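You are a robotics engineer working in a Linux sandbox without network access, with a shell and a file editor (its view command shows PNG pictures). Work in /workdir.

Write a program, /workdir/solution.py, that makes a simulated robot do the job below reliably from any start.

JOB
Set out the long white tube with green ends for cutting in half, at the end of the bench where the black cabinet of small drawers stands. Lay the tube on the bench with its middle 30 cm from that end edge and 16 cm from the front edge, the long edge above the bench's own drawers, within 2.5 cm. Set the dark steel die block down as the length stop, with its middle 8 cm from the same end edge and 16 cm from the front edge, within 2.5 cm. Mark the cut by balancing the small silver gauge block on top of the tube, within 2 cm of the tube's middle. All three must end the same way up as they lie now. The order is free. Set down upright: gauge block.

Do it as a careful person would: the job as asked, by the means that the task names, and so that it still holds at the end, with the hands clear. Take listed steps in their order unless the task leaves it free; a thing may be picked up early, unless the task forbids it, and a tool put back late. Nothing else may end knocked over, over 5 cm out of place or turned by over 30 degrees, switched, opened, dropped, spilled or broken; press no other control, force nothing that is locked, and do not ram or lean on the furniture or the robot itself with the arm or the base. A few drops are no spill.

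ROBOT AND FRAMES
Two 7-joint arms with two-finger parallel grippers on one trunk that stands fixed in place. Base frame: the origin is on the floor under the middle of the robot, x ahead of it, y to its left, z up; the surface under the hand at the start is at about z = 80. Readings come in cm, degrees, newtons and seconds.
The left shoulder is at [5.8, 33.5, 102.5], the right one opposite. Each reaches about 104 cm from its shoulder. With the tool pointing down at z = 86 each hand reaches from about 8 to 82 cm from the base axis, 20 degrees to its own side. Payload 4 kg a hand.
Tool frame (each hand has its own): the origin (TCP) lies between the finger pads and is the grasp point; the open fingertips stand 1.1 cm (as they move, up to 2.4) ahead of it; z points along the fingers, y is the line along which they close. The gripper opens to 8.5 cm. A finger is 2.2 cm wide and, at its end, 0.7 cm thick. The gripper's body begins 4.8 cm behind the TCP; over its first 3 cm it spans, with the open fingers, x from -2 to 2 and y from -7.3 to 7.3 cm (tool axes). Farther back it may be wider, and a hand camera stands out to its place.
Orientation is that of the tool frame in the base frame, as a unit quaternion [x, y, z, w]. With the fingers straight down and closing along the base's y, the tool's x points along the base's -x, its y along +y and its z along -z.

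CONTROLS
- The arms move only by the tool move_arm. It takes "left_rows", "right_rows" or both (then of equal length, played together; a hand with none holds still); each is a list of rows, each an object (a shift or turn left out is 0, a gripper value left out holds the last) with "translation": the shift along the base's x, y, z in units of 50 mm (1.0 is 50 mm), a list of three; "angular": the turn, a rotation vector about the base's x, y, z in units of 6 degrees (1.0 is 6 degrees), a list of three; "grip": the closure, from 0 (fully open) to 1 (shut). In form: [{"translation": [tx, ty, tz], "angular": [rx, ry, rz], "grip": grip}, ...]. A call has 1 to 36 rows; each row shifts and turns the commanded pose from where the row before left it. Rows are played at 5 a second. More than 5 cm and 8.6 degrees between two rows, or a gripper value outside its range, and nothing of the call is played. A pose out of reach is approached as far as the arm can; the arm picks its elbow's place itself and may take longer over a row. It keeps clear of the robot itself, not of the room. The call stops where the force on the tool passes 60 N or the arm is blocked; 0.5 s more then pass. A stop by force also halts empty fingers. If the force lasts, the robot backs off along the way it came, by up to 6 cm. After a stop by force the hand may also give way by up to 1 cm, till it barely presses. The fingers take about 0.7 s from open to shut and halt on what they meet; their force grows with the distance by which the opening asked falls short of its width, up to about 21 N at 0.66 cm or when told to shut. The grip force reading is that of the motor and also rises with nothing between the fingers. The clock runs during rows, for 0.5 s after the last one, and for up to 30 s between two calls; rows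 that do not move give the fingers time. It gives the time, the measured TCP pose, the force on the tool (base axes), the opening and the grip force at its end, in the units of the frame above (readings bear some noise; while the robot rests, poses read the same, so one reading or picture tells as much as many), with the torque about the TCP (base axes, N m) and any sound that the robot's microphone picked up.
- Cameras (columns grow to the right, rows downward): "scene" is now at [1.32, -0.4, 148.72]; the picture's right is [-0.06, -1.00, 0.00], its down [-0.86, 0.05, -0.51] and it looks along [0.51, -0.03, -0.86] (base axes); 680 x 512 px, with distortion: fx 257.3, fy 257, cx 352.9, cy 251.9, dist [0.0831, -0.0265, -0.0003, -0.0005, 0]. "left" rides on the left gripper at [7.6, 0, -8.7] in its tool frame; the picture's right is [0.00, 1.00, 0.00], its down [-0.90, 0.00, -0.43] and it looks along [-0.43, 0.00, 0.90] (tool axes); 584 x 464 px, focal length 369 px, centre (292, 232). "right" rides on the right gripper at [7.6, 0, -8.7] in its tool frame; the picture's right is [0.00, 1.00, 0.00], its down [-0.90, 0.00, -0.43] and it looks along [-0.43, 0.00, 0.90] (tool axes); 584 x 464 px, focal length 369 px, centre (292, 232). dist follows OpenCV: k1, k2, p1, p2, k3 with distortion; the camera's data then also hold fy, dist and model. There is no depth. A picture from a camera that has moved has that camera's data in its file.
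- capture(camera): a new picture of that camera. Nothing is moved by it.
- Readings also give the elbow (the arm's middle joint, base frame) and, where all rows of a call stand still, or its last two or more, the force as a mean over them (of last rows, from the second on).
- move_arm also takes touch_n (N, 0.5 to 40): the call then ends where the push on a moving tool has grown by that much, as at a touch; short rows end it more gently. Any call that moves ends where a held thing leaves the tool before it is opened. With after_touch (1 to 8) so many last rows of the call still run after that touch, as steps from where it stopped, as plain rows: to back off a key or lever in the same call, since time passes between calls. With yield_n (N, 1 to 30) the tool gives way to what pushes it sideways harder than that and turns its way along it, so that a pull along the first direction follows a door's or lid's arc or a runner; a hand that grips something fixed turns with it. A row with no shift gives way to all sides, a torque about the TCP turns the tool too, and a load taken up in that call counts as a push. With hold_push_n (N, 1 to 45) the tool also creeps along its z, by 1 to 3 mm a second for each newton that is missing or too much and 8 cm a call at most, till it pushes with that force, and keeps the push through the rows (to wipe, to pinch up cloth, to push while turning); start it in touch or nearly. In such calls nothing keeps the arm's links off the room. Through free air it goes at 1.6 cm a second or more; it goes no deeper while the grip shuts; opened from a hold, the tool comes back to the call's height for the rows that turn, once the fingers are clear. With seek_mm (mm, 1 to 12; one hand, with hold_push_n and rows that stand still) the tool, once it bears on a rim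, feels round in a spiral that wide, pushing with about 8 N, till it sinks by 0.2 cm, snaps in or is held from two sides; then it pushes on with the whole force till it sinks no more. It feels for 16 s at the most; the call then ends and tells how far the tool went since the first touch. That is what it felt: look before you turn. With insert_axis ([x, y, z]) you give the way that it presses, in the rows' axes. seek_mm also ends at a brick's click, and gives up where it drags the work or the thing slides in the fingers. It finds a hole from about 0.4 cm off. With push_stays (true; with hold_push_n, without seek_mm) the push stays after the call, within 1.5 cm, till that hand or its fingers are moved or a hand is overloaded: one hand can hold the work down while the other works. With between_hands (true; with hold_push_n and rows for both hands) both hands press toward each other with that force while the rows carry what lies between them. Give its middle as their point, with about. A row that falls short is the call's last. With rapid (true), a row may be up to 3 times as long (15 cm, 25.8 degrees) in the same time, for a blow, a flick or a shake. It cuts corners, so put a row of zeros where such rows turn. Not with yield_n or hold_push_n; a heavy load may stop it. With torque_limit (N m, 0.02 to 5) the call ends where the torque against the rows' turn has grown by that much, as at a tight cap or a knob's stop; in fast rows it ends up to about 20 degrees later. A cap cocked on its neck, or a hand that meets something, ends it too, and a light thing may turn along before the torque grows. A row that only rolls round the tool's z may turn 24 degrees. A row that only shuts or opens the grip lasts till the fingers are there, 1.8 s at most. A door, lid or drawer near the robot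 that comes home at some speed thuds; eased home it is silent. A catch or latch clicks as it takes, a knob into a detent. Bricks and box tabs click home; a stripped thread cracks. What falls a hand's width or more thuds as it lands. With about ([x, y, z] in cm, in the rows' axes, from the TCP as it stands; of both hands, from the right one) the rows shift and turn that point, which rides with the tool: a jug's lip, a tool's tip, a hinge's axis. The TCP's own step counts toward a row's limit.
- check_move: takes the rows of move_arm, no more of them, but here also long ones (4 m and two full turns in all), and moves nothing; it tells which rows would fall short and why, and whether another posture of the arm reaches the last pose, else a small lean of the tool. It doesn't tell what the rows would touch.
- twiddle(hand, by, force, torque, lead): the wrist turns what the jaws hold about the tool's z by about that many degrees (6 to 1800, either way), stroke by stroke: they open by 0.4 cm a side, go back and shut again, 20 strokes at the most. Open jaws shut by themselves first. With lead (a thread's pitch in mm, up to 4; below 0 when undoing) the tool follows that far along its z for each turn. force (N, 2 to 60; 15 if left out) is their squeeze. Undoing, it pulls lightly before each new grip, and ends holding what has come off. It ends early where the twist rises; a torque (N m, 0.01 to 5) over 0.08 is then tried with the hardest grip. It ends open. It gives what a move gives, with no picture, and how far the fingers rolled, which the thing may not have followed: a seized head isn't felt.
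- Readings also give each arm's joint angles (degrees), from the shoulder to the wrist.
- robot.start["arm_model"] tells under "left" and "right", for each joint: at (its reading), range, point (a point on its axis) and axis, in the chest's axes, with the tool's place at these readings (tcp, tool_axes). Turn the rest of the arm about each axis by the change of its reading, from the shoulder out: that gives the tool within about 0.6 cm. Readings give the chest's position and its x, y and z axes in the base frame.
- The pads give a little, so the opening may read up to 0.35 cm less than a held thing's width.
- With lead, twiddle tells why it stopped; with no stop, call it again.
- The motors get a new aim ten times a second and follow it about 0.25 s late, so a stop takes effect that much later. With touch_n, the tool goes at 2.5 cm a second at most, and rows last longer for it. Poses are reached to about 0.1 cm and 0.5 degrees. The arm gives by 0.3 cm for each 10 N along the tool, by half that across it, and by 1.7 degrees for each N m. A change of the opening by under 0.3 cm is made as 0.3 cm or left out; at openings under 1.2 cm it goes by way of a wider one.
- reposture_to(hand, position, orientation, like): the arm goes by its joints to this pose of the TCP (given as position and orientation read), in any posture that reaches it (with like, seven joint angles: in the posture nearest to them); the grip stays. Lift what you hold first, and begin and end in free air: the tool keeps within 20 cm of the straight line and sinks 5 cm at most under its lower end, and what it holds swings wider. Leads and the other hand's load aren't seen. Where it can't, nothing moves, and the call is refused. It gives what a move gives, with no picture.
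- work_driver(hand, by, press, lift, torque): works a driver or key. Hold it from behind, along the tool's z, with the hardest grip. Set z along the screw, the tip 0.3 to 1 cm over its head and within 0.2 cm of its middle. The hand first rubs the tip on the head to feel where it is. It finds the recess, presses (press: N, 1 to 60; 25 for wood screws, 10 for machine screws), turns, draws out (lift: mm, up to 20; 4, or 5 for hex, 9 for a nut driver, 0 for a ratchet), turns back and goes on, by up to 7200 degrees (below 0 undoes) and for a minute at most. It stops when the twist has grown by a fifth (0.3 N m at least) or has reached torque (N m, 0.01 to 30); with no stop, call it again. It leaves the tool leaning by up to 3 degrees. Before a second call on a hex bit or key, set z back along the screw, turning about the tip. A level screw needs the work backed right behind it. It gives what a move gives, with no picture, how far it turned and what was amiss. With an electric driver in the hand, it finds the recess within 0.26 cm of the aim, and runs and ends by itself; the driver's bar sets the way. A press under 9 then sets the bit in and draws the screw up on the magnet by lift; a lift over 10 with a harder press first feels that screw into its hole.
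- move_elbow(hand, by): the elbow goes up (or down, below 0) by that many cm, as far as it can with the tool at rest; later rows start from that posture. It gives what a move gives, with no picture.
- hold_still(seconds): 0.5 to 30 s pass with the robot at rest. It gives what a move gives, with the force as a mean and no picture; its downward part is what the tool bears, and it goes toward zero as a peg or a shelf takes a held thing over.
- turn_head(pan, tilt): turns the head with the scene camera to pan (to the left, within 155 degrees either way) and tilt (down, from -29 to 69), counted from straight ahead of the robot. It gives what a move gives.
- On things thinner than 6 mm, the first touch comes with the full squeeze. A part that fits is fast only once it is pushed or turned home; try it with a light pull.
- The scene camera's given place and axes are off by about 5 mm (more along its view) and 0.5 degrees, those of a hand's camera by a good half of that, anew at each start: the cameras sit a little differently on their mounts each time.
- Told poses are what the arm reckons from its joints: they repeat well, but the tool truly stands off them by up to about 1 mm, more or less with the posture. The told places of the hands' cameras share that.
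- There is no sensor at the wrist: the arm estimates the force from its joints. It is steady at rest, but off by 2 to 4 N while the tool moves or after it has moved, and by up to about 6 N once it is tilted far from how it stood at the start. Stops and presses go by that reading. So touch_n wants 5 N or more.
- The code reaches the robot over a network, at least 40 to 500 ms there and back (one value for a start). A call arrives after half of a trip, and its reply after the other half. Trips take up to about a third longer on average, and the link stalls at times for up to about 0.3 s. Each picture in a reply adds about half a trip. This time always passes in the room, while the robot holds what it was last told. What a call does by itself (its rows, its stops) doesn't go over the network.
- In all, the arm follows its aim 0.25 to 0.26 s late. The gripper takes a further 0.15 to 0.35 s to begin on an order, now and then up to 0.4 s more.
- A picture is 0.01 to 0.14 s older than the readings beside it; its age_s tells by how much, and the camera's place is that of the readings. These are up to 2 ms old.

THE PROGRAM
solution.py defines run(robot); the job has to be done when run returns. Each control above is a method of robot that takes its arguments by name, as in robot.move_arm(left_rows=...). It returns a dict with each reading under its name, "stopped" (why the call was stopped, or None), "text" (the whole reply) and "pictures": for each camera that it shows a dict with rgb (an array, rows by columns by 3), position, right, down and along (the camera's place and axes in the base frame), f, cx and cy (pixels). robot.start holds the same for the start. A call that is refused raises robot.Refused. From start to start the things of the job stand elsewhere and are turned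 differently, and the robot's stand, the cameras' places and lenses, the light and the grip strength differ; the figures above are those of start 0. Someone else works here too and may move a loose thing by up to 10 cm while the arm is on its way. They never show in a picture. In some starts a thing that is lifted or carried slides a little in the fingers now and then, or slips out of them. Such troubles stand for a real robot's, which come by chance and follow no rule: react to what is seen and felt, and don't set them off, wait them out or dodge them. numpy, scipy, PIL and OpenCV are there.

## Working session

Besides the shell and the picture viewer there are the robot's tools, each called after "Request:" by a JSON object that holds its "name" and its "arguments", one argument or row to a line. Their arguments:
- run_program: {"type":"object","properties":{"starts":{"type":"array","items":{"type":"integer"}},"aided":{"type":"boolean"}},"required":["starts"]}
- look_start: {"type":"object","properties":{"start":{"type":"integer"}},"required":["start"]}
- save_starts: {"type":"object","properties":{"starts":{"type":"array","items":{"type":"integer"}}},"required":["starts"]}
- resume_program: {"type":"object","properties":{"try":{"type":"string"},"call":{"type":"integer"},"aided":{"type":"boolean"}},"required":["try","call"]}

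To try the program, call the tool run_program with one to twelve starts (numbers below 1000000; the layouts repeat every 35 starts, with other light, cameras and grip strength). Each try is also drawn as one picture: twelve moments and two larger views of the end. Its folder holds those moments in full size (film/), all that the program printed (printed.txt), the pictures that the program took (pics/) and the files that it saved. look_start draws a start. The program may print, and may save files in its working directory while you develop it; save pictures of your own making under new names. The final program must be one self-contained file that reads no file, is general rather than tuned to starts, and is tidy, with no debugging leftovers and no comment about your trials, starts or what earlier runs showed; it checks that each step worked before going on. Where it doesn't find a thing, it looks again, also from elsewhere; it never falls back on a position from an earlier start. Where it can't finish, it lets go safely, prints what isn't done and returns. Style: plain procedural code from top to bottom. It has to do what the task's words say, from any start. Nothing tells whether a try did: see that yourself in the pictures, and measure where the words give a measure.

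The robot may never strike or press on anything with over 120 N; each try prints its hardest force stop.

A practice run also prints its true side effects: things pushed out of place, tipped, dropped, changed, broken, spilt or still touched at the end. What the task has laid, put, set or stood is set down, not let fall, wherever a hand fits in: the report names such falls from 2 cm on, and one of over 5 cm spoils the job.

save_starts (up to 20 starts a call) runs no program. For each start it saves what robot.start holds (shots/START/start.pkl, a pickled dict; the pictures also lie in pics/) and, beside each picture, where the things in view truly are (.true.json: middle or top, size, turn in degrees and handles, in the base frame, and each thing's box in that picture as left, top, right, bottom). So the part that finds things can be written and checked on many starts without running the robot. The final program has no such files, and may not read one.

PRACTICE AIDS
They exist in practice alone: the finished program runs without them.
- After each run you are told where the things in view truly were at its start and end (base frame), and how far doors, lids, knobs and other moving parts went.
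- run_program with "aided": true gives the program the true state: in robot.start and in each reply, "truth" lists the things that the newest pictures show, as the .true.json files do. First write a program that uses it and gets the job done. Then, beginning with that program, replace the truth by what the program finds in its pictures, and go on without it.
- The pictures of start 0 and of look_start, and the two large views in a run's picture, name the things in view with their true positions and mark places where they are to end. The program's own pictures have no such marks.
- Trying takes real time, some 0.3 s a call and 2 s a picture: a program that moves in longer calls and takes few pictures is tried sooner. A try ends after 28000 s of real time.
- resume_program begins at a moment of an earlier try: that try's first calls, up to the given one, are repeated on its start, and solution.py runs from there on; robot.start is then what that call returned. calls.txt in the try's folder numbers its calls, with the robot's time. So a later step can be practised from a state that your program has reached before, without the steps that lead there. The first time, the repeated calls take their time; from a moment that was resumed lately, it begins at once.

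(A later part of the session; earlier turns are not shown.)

Request:
{"name": "run_program", "arguments": {
  "starts": [24,30,33,34,18,12,6,27],
  "aided": true
}}

```text
start 24: the program ran to its end; ended at 169 s after 76 calls; force stops 0; side effects: none; picture: runs/009_start24/film.png
truly, at the start (base frame, cm): shipping tube middle [56.5, -3.7, 80.7], turned 90.0 degrees; tool bench top [60.5, 80.0, 80.0], turned 90.0 degrees; crimp die middle [55.0, -23.0, 81.9], turned -161.0 degrees; gauge block middle [53.6, 26.0, 81.0], turned 124.0 degrees; top right small parts cabinet drawer middle [86.5, -14.5, 104.8], slid to 0.0 (shut 0.0, open 12.5); second right small parts cabinet drawer middle [86.5, -14.5, 97.5], slid to 0.0 (shut 0.0, open 12.5); third right small parts cabinet drawer middle [86.5, -14.5, 90.2], slid to 0.0 (shut 0.0, open 12.5); top third small parts cabinet drawer middle [86.5, -4.8, 104.8], slid to 0.0 (shut 0.0, open 12.5); rag middle [60.1, 39.5, 80.2], its own corners [[70.8, 36.8, 80.1], [70.7, 36.9, 80.3], [51.2, 33.7, 80.3], [51.1, 33.5, 80.1]], 59% lying open; second third small parts cabinet drawer middle [86.5, -4.8, 97.5], slid to 0.0 (shut 0.0, open 12.5); top left small parts cabinet drawer middle [86.5, 14.6, 104.8], slid to 0.0 (shut 0.0, open 12.5); third third small parts cabinet drawer middle [86.5, -4.8, 90.2], slid to 0.0 (shut 0.0, open 12.5); bottom right small parts cabinet drawer middle [86.5, -14.5, 82.9], slid to 0.0 (shut 0.0, open 12.5); top second small parts cabinet drawer middle [86.5, 4.9, 104.8], slid to 0.0 (shut 0.0, open 12.5); second left small parts cabinet drawer middle [86.5, 14.6, 97.5], slid to 0.0 (shut 0.0, open 12.5); second second small parts cabinet drawer middle [86.5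, 4.9, 97.5], slid to 0.0 (shut 0.0, open 12.5)
truly, at the end (base frame, cm): shipping tube middle [41.3, 0.3, 80.7], turned 90.0 degrees; crimp die middle [41.2, -21.7, 81.9], turned -180.0 degrees; gauge block middle [41.4, 0.6, 82.4], turned 89.0 degrees; tweezers middle [39.6, 50.0, 80.5], turned -90.0 degrees; demagnetiser run button middle [62.2, 50.8, 86.8], slid to -0.0 (shut 0.0, open 0.4); rag middle [60.1, 39.5, 80.2], its own corners [[70.8, 36.8, 80.1], [70.7, 36.9, 80.3], [51.2, 33.7, 80.3], [51.1, 33.5, 80.1]], 59% lying open; press punch middle [44.0, 69.7, 80.9], turned -90.0 degrees
truly, parts that move: top right small parts cabinet drawer slides from 0 (shut) to 125 (open) mm: 0 at the start, 0 to 0 on the way, 0 at the end; second right small parts cabinet drawer slides from 0 (shut) to 125 (open) mm: 0 at the start, 0 to 0 on the way, 0 at the end; third right small parts cabinet drawer slides from 0 (shut) to 125 (open) mm: 0 at the start, 0 to 0 on the way, 0 at the end; top third small parts cabinet drawer slides from 0 (shut) to 125 (open) mm: 0 at the start, 0 to 0 on the way, 0 at the end; second third small parts cabinet drawer slides from 0 (shut) to 125 (open) mm: 0 at the start, 0 to 0 on the way, 0 at the end; top left small parts cabinet drawer slides from 0 (shut) to 125 (open) mm: 0 at the start, 0 to 0 on the way, 0 at the end; third third small parts cabinet drawer slides from 0 (shut) to 125 (open) mm: 0 at the start, 0 to 0 on the way, 0 at the end; bottom right small parts cabinet drawer slides from 0 (shut) to 125 (open) mm: 0 at the start, 0 to 0 on the way, 0 at the end
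All three things are in place.

start 30: the program ran to its end; ended at 199 s after 87 calls; force stops 0; side effects: none; picture: runs/009_start30/film.png
truly, at the start (base frame, cm): shipping tube middle [74.1, -0.2, 80.7], turned 90.0 degrees; tool bench top [60.5, 85.0, 80.0], turned 90.0 degrees; crimp die middle [52.6, -17.7, 81.9], turned -162.0 degrees; gauge block middle [53.4, 27.1, 81.0], turned -39.0 degrees; top right small parts cabinet drawer middle [86.5, -9.5, 104.8], slid to 0.0 (shut 0.0, open 12.5); rag middle [60.1, 44.5, 80.2], its own corners [[70.8, 41.8, 80.1], [70.7, 41.9, 80.3], [51.2, 38.7, 80.3], [51.1, 38.5, 80.1]], 59% lying open; second right small parts cabinet drawer middle [86.5, -9.5, 97.5], slid to 0.0 (shut 0.0, open 12.5); tool bench upper drawer middle [44.4, 2.0, 64.1], slid to 0.0 (shut 0.0, open 33.6); top second small parts cabinet drawer middle [86.5, 9.9, 104.8], slid to 0.0 (shut 0.0, open 12.5); top left small parts cabinet drawer middle [86.5, 19.6, 104.8], slid to 0.0 (shut 0.0, open 12.5); second second small parts cabinet drawer middle [86.5, 9.9, 97.5], slid to 0.0 (shut 0.0, open 12.5); second left small parts cabinet drawer middle [86.5, 19.6, 97.5], slid to 0.0 (shut 0.0, open 12.5); third right small parts cabinet drawer middle [86.5, -9.5, 90.2], slid to 0.0 (shut 0.0, open 12.5)
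truly, at the end (base frame, cm): shipping tube middle [40.9, 5.2, 80.7], turned 90.0 degrees; crimp die middle [41.0, -16.5, 81.9], turned -179.0 degrees; gauge block middle [41.0, 5.2, 82.4], turned -90.0 degrees; tweezers middle [39.6, 53.6, 80.5], turned -90.0 degrees; demagnetiser run button middle [62.2, 55.8, 86.8], slid to -0.0 (shut 0.0, open 0.4); rag middle [60.1, 44.5, 80.2], its own corners [[70.8, 41.8, 80.1], [70.7, 41.9, 80.3], [51.2, 38.7, 80.3], [51.1, 38.5, 80.1]], 59% lying open; press punch middle [44.0, 74.7, 80.9], turned -90.0 degrees
truly, parts that move: top right small parts cabinet drawer slides from 0 (shut) to 125 (open) mm: 0 at the start, 0 to 0 on the way, 0 at the end; second right small parts cabinet drawer slides from 0 (shut) to 125 (open) mm: 0 at the start, 0 to 0 on the way, 0 at the end; tool bench upper drawer slides from 0 (shut) to 336 (open) mm: 0 at the start, 0 to 0 on the way, 0 at the end; top second small parts cabinet drawer slides from 0 (shut) to 125 (open) mm: 0 at the start, 0 to 0 on the way, 0 at the end; top left small parts cabinet drawer slides from 0 (shut) to 125 (open) mm: 0 at the start, 0 to 0 on the way, 0 at the end; second second small parts cabinet drawer slides from 0 (shut) to 125 (open) mm: 0 at the start, 0 to 0 on the way, 0 at the end; second left small parts cabinet drawer slides from 0 (shut) to 125 (open) mm: 0 at the start, 0 to 0 on the way, 0 at the end; third right small parts cabinet drawer slides from 0 (shut) to 125 (open) mm: 0 at the start, 0 to 0 on the way, 0 at the end
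All three things are in place.

start 33: the program ran to its end; ended at 242 s after 111 calls; force stops 0; side effects: none; picture: runs/009_start33/film.png
truly, at the start (base frame, cm): shipping tube middle [67.9, -10.5, 80.7], turned 90.0 degrees; crimp die middle [48.3, -25.0, 81.9], turned 42.0 degrees; gauge block middle [47.5, 17.1, 81.0], turned 163.0 degrees; top left small parts cabinet drawer middle [81.5, 9.6, 104.8], slid to 0.0 (shut 0.0, open 12.5); top second small parts cabinet drawer middle [81.5, -0.1, 104.8], slid to 0.0 (shut 0.0, open 12.5); second left small parts cabinet drawer middle [81.5, 9.6, 97.5], slid to 0.0 (shut 0.0, open 12.5); second second small parts cabinet drawer middle [81.5, -0.1, 97.5], slid to 0.0 (shut 0.0, open 12.5); rag middle [55.1, 34.5, 80.2], its own corners [[65.8, 31.8, 80.1], [65.7, 31.9, 80.3], [46.2, 28.7, 80.3], [46.1, 28.5, 80.1]], 59% lying open; top right small parts cabinet drawer middle [81.5, -19.5, 104.8], slid to 0.0 (shut 0.0, open 12.5); oil can middle [75.0, 25.1, 89.3], turned -90.0 degrees; top third small parts cabinet drawer middle [81.5, -9.8, 104.8], slid to 0.0 (shut 0.0, open 12.5); third left small parts cabinet drawer middle [81.5, 9.6, 90.2], slid to 0.0 (shut 0.0, open 12.5); third second small parts cabinet drawer middle [81.5, -0.1, 90.2], slid to 0.0 (shut 0.0, open 12.5); second third small parts cabinet drawer middle [81.5, -9.8, 97.5], slid to 0.0 (shut 0.0, open 12.5); second right small parts cabinet drawer middle [81.5, -19.5, 97.5], slid to 0.0 (shut 0.0, open 12.5); third third small parts cabinet drawer middle [81.5, -9.8, 90.2], slid to 0.0 (shut 0.0, open 12.5)
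truly, at the end (base frame, cm): shipping tube middle [35.9, -5.1, 80.7], turned 90.0 degrees; tool bench top [55.5, 75.0, 80.0], turned 90.0 degrees; crimp die middle [35.5, -27.0, 81.9], turned 0.0 degrees; gauge block middle [36.1, -4.9, 82.4], turned -90.0 degrees; tweezers middle [36.3, 45.0, 80.5], turned -90.0 degrees; demagnetiser run button middle [57.2, 45.8, 86.8], slid to -0.0 (shut 0.0, open 0.4); rag middle [55.1, 34.5, 80.2], its own corners [[65.8, 31.8, 80.1], [65.7, 31.9, 80.3], [46.2, 28.7, 80.3], [46.1, 28.5, 80.1]], 59% lying open; press punch middle [39.0, 64.7, 80.9], turned -90.0 degrees; demagnetiser power switch middle [56.7, 66.8, 86.2], turned to 0.0 degrees (shut 0.0, open 90.0)
truly, parts that move: top left small parts cabinet drawer slides from 0 (shut) to 125 (open) mm: 0 at the start, 0 to 0 on the way, 0 at the end; top second small parts cabinet drawer slides from 0 (shut) to 125 (open) mm: 0 at the start, 0 to 0 on the way, 0 at the end; second left small parts cabinet drawer slides from 0 (shut) to 125 (open) mm: 0 at the start, 0 to 0 on the way, 0 at the end; second second small parts cabinet drawer slides from 0 (shut) to 125 (open) mm: 0 at the start, 0 to 0 on the way, 0 at the end; top right small parts cabinet drawer slides from 0 (shut) to 125 (open) mm: 0 at the start, 0 to 0 on the way, 0 at the end; top third small parts cabinet drawer slides from 0 (shut) to 125 (open) mm: 0 at the start, 0 to 0 on the way, 0 at the end; third left small parts cabinet drawer slides from 0 (shut) to 125 (open) mm: 0 at the start, 0 to 0 on the way, 0 at the end; third second small parts cabinet drawer slides from 0 (shut) to 125 (open) mm: 0 at the start, 0 to 0 on the way, 0 at the end
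All three things are in place.

start 34: the program ran to its end; ended at 179 s after 83 calls; force stops 0; side effects: none; picture: runs/009_start34/film.png
truly, at the start (base frame, cm): shipping tube middle [69.5, -1.5, 80.7], turned 90.0 degrees; tool bench top [60.5, 85.0, 80.0], turned 90.0 degrees; crimp die middle [51.1, -12.5, 81.9], turned 174.0 degrees; gauge block middle [55.0, 26.2, 81.0], turned 62.0 degrees; top right small parts cabinet drawer middle [86.5, -9.5, 104.8], slid to 0.0 (shut 0.0, open 12.5); second right small parts cabinet drawer middle [86.5, -9.5, 97.5], slid to 0.0 (shut 0.0, open 12.5); rag middle [60.1, 44.5, 80.2], its own corners [[70.8, 41.8, 80.1], [70.7, 41.9, 80.3], [51.2, 38.7, 80.3], [51.1, 38.5, 80.1]], 59% lying open; third right small parts cabinet drawer middle [86.5, -9.5, 90.2], slid to 0.0 (shut 0.0, open 12.5); top left small parts cabinet drawer middle [86.5, 19.6, 104.8], slid to 0.0 (shut 0.0, open 12.5); tweezers middle [39.6, 53.7, 80.5], turned -90.0 degrees
truly, at the end (base frame, cm): shipping tube middle [41.5, 5.3, 80.7], turned 90.0 degrees; crimp die middle [41.1, -16.9, 81.9], turned -180.0 degrees; gauge block middle [41.4, 5.2, 82.4], turned 89.0 degrees; tweezers middle [39.6, 53.7, 80.5], turned -90.0 degrees; demagnetiser run button middle [62.2, 55.8, 86.8], slid to -0.0 (shut 0.0, open 0.4); rag middle [60.1, 44.5, 80.2], its own corners [[70.8, 41.8, 80.1], [70.7, 41.9, 80.3], [51.2, 38.7, 80.3], [51.1, 38.5, 80.1]], 59% lying open; press punch middle [44.0, 74.7, 80.9], turned -90.0 degrees
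truly, parts that move: top right small parts cabinet drawer slides from 0 (shut) to 125 (open) mm: 0 at the start, 0 to 0 on the way, 0 at the end; second right small parts cabinet drawer slides from 0 (shut) to 125 (open) mm: 0 at the start, 0 to 0 on the way, 0 at the end; third right small parts cabinet drawer slides from 0 (shut) to 125 (open) mm: 0 at the start, 0 to 0 on the way, 0 at the end; top left small parts cabinet drawer slides from 0 (shut) to 125 (open) mm: 0 at the start, 0 to 0 on the way, 0 at the end; demagnetiser run button slides from 0 (shut) to 4 (open) mm: -0 at the start, -0 to -0 on the way, -0 at the end; tool bench upper drawer slides from 0 (shut) to 336 (open) mm: 0 at the start, 0 to 0 on the way, 0 at the end; top third small parts cabinet drawer slides from 0 (shut) to 125 (open) mm: 0 at the start, 0 to 0 on the way, 0 at the end; second third small parts cabinet drawer slides from 0 (shut) to 125 (open) mm: 0 at the start, 0 to 0 on the way, 0 at the end
All three things are in place.

start 18: the program ran to its end; ended at 157 s after 77 calls; force stops 0; side effects: none; picture: runs/009_start18/film.png
truly, at the start (base frame, cm): shipping tube middle [59.5, -9.5, 80.7], turned 90.0 degrees; tool bench top [60.5, 75.0, 80.0], turned 90.0 degrees; crimp die middle [53.3, -32.5, 81.9], turned 159.0 degrees; gauge block middle [53.0, 17.4, 81.0], turned 153.0 degrees; tool bench upper drawer middle [44.4, -8.0, 64.1], slid to 0.0 (shut 0.0, open 33.6); rag middle [60.1, 34.5, 80.2], its own corners [[70.8, 31.8, 80.1], [70.7, 31.9, 80.3], [51.2, 28.7, 80.3], [51.1, 28.5, 80.1]], 59% lying open
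truly, at the end (base frame, cm): shipping tube middle [40.8, -5.3, 80.7], turned 90.0 degrees; tool bench top [60.5, 75.0, 80.0], turned 90.0 degrees; crimp die middle [40.6, -27.4, 81.9], turned 180.0 degrees; gauge block middle [40.9, -4.9, 82.4], turned 90.0 degrees; tweezers middle [39.6, 43.6, 80.5], turned -90.0 degrees; demagnetiser run button middle [62.2, 45.8, 86.8], slid to -0.0 (shut 0.0, open 0.4); press punch middle [44.0, 64.7, 80.9], turned -90.0 degrees; rag middle [60.1, 34.5, 80.2], its own corners [[70.8, 31.8, 80.1], [70.7, 31.9, 80.3], [51.2, 28.7, 80.3], [51.1, 28.5, 80.1]], 59% lying open; demagnetiser power switch middle [61.8, 66.8, 86.2], turned to 0.0 degrees (shut 0.0, open 90.0)
truly, parts that move: tool bench upper drawer slides from 0 (shut) to 336 (open) mm: 0 at the start, 0 to 0 on the way, 0 at the end; demagnetiser run button slides from 0 (shut) to 4 (open) mm: -0 at the start, -0 to -0 on the way, -0 at the end; demagnetiser power switch turns from 0 (shut) to 90 (open) degrees: 0 at the start, 0 to 0 on the way, 0 at the end; top right small parts cabinet drawer slides from 0 (shut) to 125 (open) mm: 0 at the start, 0 to 0 on the way, 0 at the end; second right small parts cabinet drawer slides from 0 (shut) to 125 (open) mm: 0 at the start, 0 to 0 on the way, 0 at the end; top third small parts cabinet drawer slides from 0 (shut) to 125 (open) mm: 0 at the start, 0 to 0 on the way, 0 at the end; second third small parts cabinet drawer slides from 0 (shut) to 125 (open) mm: 0 at the start, 0 to 0 on the way, 0 at the end; third right small parts cabinet drawer slides from 0 (shut) to 125 (open) mm: 0 at the start, 0 to 0 on the way, 0 at the end
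All three things are in place.

start 12: the program ran to its end; ended at 175 s after 83 calls; force stops 0; side effects: none; picture: runs/009_start12/film.png
truly, at the start (base frame, cm): shipping tube middle [55.3, 1.0, 80.7], turned 90.0 degrees; tool bench top [55.5, 85.0, 80.0], turned 90.0 degrees; crimp die middle [45.2, -15.6, 81.9], turned 11.0 degrees; gauge block middle [46.6, 34.0, 81.0], turned 172.0 degrees; top left small parts cabinet drawer middle [81.5, 19.6, 104.8], slid to 0.0 (shut 0.0, open 12.5); top second small parts cabinet drawer middle [81.5, 9.9, 104.8], slid to 0.0 (shut 0.0, open 12.5); top right small parts cabinet drawer middle [81.5, -9.5, 104.8], slid to 0.0 (shut 0.0, open 12.5); second left small parts cabinet drawer middle [81.5, 19.6, 97.5], slid to 0.0 (shut 0.0, open 12.5); second right small parts cabinet drawer middle [81.5, -9.5, 97.5], slid to 0.0 (shut 0.0, open 12.5); second second small parts cabinet drawer middle [81.5, 9.9, 97.5], slid to 0.0 (shut 0.0, open 12.5); top third small parts cabinet drawer middle [81.5, 0.1, 104.8], slid to 0.0 (shut 0.0, open 12.5); rag middle [55.1, 44.5, 80.2], its own corners [[65.8, 41.8, 80.1], [65.7, 41.9, 80.3], [46.2, 38.7, 80.3], [46.1, 38.5, 80.1]], 59% lying open; oil can middle [75.0, 35.0, 89.3], turned -90.0 degrees; third left small parts cabinet drawer middle [81.5, 19.6, 90.2], slid to 0.0 (shut 0.0, open 12.5)
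truly, at the end (base frame, cm): shipping tube middle [36.3, 5.3, 80.7], turned 91.0 degrees; tool bench top [55.5, 85.0, 80.0], turned 90.0 degrees; crimp die middle [36.0, -16.9, 81.9], turned 1.0 degrees; gauge block middle [36.3, 5.3, 82.4], turned -89.0 degrees; tweezers middle [35.6, 55.0, 80.5], turned -90.0 degrees; demagnetiser run button middle [57.2, 55.8, 86.8], slid to -0.0 (shut 0.0, open 0.4); rag middle [55.1, 44.5, 80.2], its own corners [[65.8, 41.8, 80.1], [65.7, 41.9, 80.3], [46.2, 38.7, 80.3], [46.1, 38.5, 80.1]], 59% lying open; press punch middle [39.0, 74.7, 80.9], turned -90.0 degrees
truly, parts that move: top left small parts cabinet drawer slides from 0 (shut) to 125 (open) mm: 0 at the start, 0 to 0 on the way, 0 at the end; top second small parts cabinet drawer slides from 0 (shut) to 125 (open) mm: 0 at the start, 0 to 0 on the way, 0 at the end; top right small parts cabinet drawer slides from 0 (shut) to 125 (open) mm: 0 at the start, 0 to 0 on the way, 0 at the end; second left small parts cabinet drawer slides from 0 (shut) to 125 (open) mm: 0 at the start, 0 to 0 on the way, 0 at the end; second right small parts cabinet drawer slides from 0 (shut) to 125 (open) mm: 0 at the start, 0 to 0 on the way, 0 at the end; second second small parts cabinet drawer slides from 0 (shut) to 125 (open) mm: 0 at the start, 0 to 0 on the way, 0 at the end; top third small parts cabinet drawer slides from 0 (shut) to 125 (open) mm: 0 at the start, 0 to 0 on the way, 0 at the end; third left small parts cabinet drawer slides from 0 (shut) to 125 (open) mm: 0 at the start, 0 to 0 on the way, 0 at the end
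All three things are in place.

start 6: the program ran to its end; ended at 205 s after 93 calls; force stops 0; side effects: none; picture: runs/009_start6/film.png
truly, at the start (base frame, cm): shipping tube middle [59.2, -1.2, 80.7], turned 90.0 degrees; tool bench top [60.5, 85.0, 80.0], turned 90.0 degrees; crimp die middle [51.2, -17.6, 81.9], turned -62.0 degrees; gauge block middle [52.3, 33.4, 81.0], turned 15.0 degrees; rag middle [60.1, 44.5, 80.2], its own corners [[70.8, 41.8, 80.1], [70.7, 41.9, 80.3], [51.2, 38.7, 80.3], [51.1, 38.5, 80.1]], 59% lying open; top left small parts cabinet drawer middle [86.5, 19.6, 104.8], slid to 0.0 (shut 0.0, open 12.5); top right small parts cabinet drawer middle [86.5, -9.5, 104.8], slid to 0.0 (shut 0.0, open 12.5); top second small parts cabinet drawer middle [86.5, 9.9, 104.8], slid to 0.0 (shut 0.0, open 12.5)
truly, at the end (base frame, cm): shipping tube middle [41.5, 5.1, 80.7], turned 90.0 degrees; crimp die middle [41.3, -16.8, 81.9], turned -91.0 degrees; gauge block middle [41.6, 5.3, 82.4], turned 89.0 degrees; tweezers middle [39.6, 55.0, 80.5], turned -90.0 degrees; demagnetiser run button middle [62.2, 55.8, 86.8], slid to -0.0 (shut 0.0, open 0.4); rag middle [60.1, 44.5, 80.2], its own corners [[70.8, 41.8, 80.1], [70.7, 41.9, 80.3], [51.2, 38.7, 80.3], [51.1, 38.5, 80.1]], 59% lying open; press punch middle [44.0, 74.7, 80.9], turned -90.0 degrees
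truly, parts that move: top left small parts cabinet drawer slides from 0 (shut) to 125 (open) mm: 0 at the start, 0 to 0 on the way, 0 at the end; top right small parts cabinet drawer slides from 0 (shut) to 125 (open) mm: 0 at the start, 0 to 0 on the way, 0 at the end; top second small parts cabinet drawer slides from 0 (shut) to 125 (open) mm: 0 at the start, 0 to 0 on the way, 0 at the end; demagnetiser run button slides from 0 (shut) to 4 (open) mm: -0 at the start, -0 to -0 on the way, -0 at the end; tool bench upper drawer slides from 0 (shut) to 336 (open) mm: 0 at the start, 0 to 0 on the way, 0 at the end; second right small parts cabinet drawer slides from 0 (shut) to 125 (open) mm: 0 at the start, 0 to 0 on the way, 0 at the end; top third small parts cabinet drawer slides from 0 (shut) to 125 (open) mm: 0 at the start, 0 to 0 on the way, 0 at the end; second third small parts cabinet drawer slides from 0 (shut) to 125 (open) mm: 0 at the start, 0 to 0 on the way, 0 at the end
All three things are in place.

start 27: the program ran to its end; ended at 183 s after 76 calls; force stops 0; side effects: none; picture: runs/009_start27/film.png
truly, at the start (base frame, cm): shipping tube middle [59.9, -0.3, 80.7], turned 90.0 degrees; tool bench top [60.5, 85.0, 80.0], turned 90.0 degrees; crimp die middle [54.7, -12.7, 81.9], turned 92.0 degrees; gauge block middle [55.7, 30.7, 81.0], turned 116.0 degrees; top right small parts cabinet drawer middle [86.5, -9.5, 104.8], slid to 0.0 (shut 0.0, open 12.5); second right small parts cabinet drawer middle [86.5, -9.5, 97.5], slid to 0.0 (shut 0.0, open 12.5); third right small parts cabinet drawer middle [86.5, -9.5, 90.2], slid to 0.0 (shut 0.0, open 12.5); top third small parts cabinet drawer middle [86.5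, 0.1, 104.8], slid to 0.0 (shut 0.0, open 12.5); second third small parts cabinet drawer middle [86.5, 0.1, 97.5], slid to 0.0 (shut 0.0, open 12.5); bottom right small parts cabinet drawer middle [86.5, -9.5, 82.9], slid to 0.0 (shut 0.0, open 12.5); third third small parts cabinet drawer middle [86.5, 0.1, 90.2], slid to 0.0 (shut 0.0, open 12.5); rag middle [60.1, 44.5, 80.2], its own corners [[70.8, 41.8, 80.1], [70.7, 41.9, 80.3], [51.2, 38.7, 80.3], [51.1, 38.5, 80.1]], 59% lying open; top left small parts cabinet drawer middle [86.5, 19.6, 104.8], slid to 0.0 (shut 0.0, open 12.5); top second small parts cabinet drawer middle [86.5, 9.9, 104.8], slid to 0.0 (shut 0.0, open 12.5); bottom third small parts cabinet drawer middle [86.5, 0.1, 82.9], slid to 0.0 (shut 0.0, open 12.5); tool bench upper drawer middle [44.4, 2.0, 64.1], slid to 0.0 (shut 0.0, open 33.6)
truly, at the end (base frame, cm): shipping tube middle [40.3, 5.3, 80.7], turned 91.0 degrees; crimp die middle [40.8, -16.8, 81.9], turned 91.0 degrees; gauge block middle [40.2, 5.0, 82.4], turned 91.0 degrees; tweezers middle [39.6, 53.6, 80.5], turned -90.0 degrees; demagnetiser run button middle [62.2, 55.8, 86.8], slid to -0.0 (shut 0.0, open 0.4); rag middle [60.1, 44.5, 80.2], its own corners [[70.8, 41.8, 80.1], [70.7, 41.9, 80.3], [51.2, 38.7, 80.3], [51.1, 38.5, 80.1]], 59% lying open; press punch middle [44.0, 74.7, 80.9], turned -90.0 degrees
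truly, parts that move: top right small parts cabinet drawer slides from 0 (shut) to 125 (open) mm: 0 at the start, 0 to 0 on the way, 0 at the end; second right small parts cabinet drawer slides from 0 (shut) to 125 (open) mm: 0 at the start, 0 to 0 on the way, 0 at the end; third right small parts cabinet drawer slides from 0 (shut) to 125 (open) mm: 0 at the start, 0 to 0 on the way, 0 at the end; top third small parts cabinet drawer slides from 0 (shut) to 125 (open) mm: 0 at the start, 0 to 0 on the way, 0 at the end; second third small parts cabinet drawer slides from 0 (shut) to 125 (open) mm: 0 at the start, 0 to 0 on the way, 0 at the end; bottom right small parts cabinet drawer slides from 0 (shut) to 125 (open) mm: 0 at the start, 0 to 0 on the way, 0 at the end; third third small parts cabinet drawer slides from 0 (shut) to 125 (open) mm: 0 at the start, 0 to 0 on the way, 0 at the end; top left small parts cabinet drawer slides from 0 (shut) to 125 (open) mm: 0 at the start, 0 to 0 on the way, 0 at the end
All three things are in place.
```

```bash
cd /workdir; python3 summ.py '009*'
```

```text
009_start12 calls 83 picks 3 | All three things are in place. | #33 pick False | die [0.94, 0.94, 0.91, 0.94, 0.94] block [0.76, 0.24, 0.33, 0.76, 0.72, 0.64, 0.77, 0.63, 0.74]
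009_start18 calls 77 picks 3 | All three things are in place. |  | die [0.92, 0.92, 0.88, 0.92, 0.92] block [0.78, 0.31, 0.32, 0.77, 0.84, 0.76, 0.82, 0.83, 0.79]
009_start24 calls 76 picks 3 | All three things are in place. |  | die [0.91, 0.93, 0.9, 0.93, 0.93] block [0.79, 0.32, 0.44, 0.74, 0.79, 0.79, 0.76, 0.8, 0.78]
009_start27 calls 76 picks 3 | All three things are in place. | #23 die moved [-13.9  -4.1   1.7]; #24 touch-open; #24 die moved [ 0.   0.1 -1.7] | die [0.93, 0.92, 0.92, 0.91, 0.91] block [0.85, 0.37, 0.27, 0.74, 0.79, 0.73, 0.75, 0.72, 0.76]
009_start30 calls 87 picks 3 | All three things are in place. | #19 die moved [-6.   2.6  0. ]; #36 touch-open; #37 tube moved [-11.8   0.1   0. ] | die [0.93, 0.94, 0.91, 0.94, 0.94, 0.94] block [0.85, 0.35, 0.47, 0.8, 0.86, 0.78, 0.84, 0.8, 0.85]
009_start33 calls 111 picks 5 | All three things are in place. | #23 SLIP; #26 carry False; #78 SLIP; #79 carry False | die [0.93, 0.95, 0.92, 0.93, 0.93, 0.95, 0.95] block [0.73, 0.39, 0.35, 0.71, 0.75, 0.79, 0.39, 0.5, 0.78, 0.81, 0.69, 0.76, 0.75, 0.79]
009_start34 calls 83 picks 3 | All three things are in place. |  | die [0.93, 0.93, 0.94, 0.93, 0.93] block [0.72, 0.24, 0.26, 0.76, 0.85, 0.7, 0.79, 0.77, 0.78]
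009_start6 calls 93 picks 4 | All three things are in place. | #19 die moved [-0.4  9.7  0. ]; #22 pick False; #29 SLIP; #32 carry False | die [0.95, 0.93, 0.49, 0.0, 0.9, 0.93, 0.9, 0.95, 0.91, 0.91] block [0.82, 0.46, 0.22, 0.82, 0.81, 0.76, 0.83, 0.8, 0.84]
```

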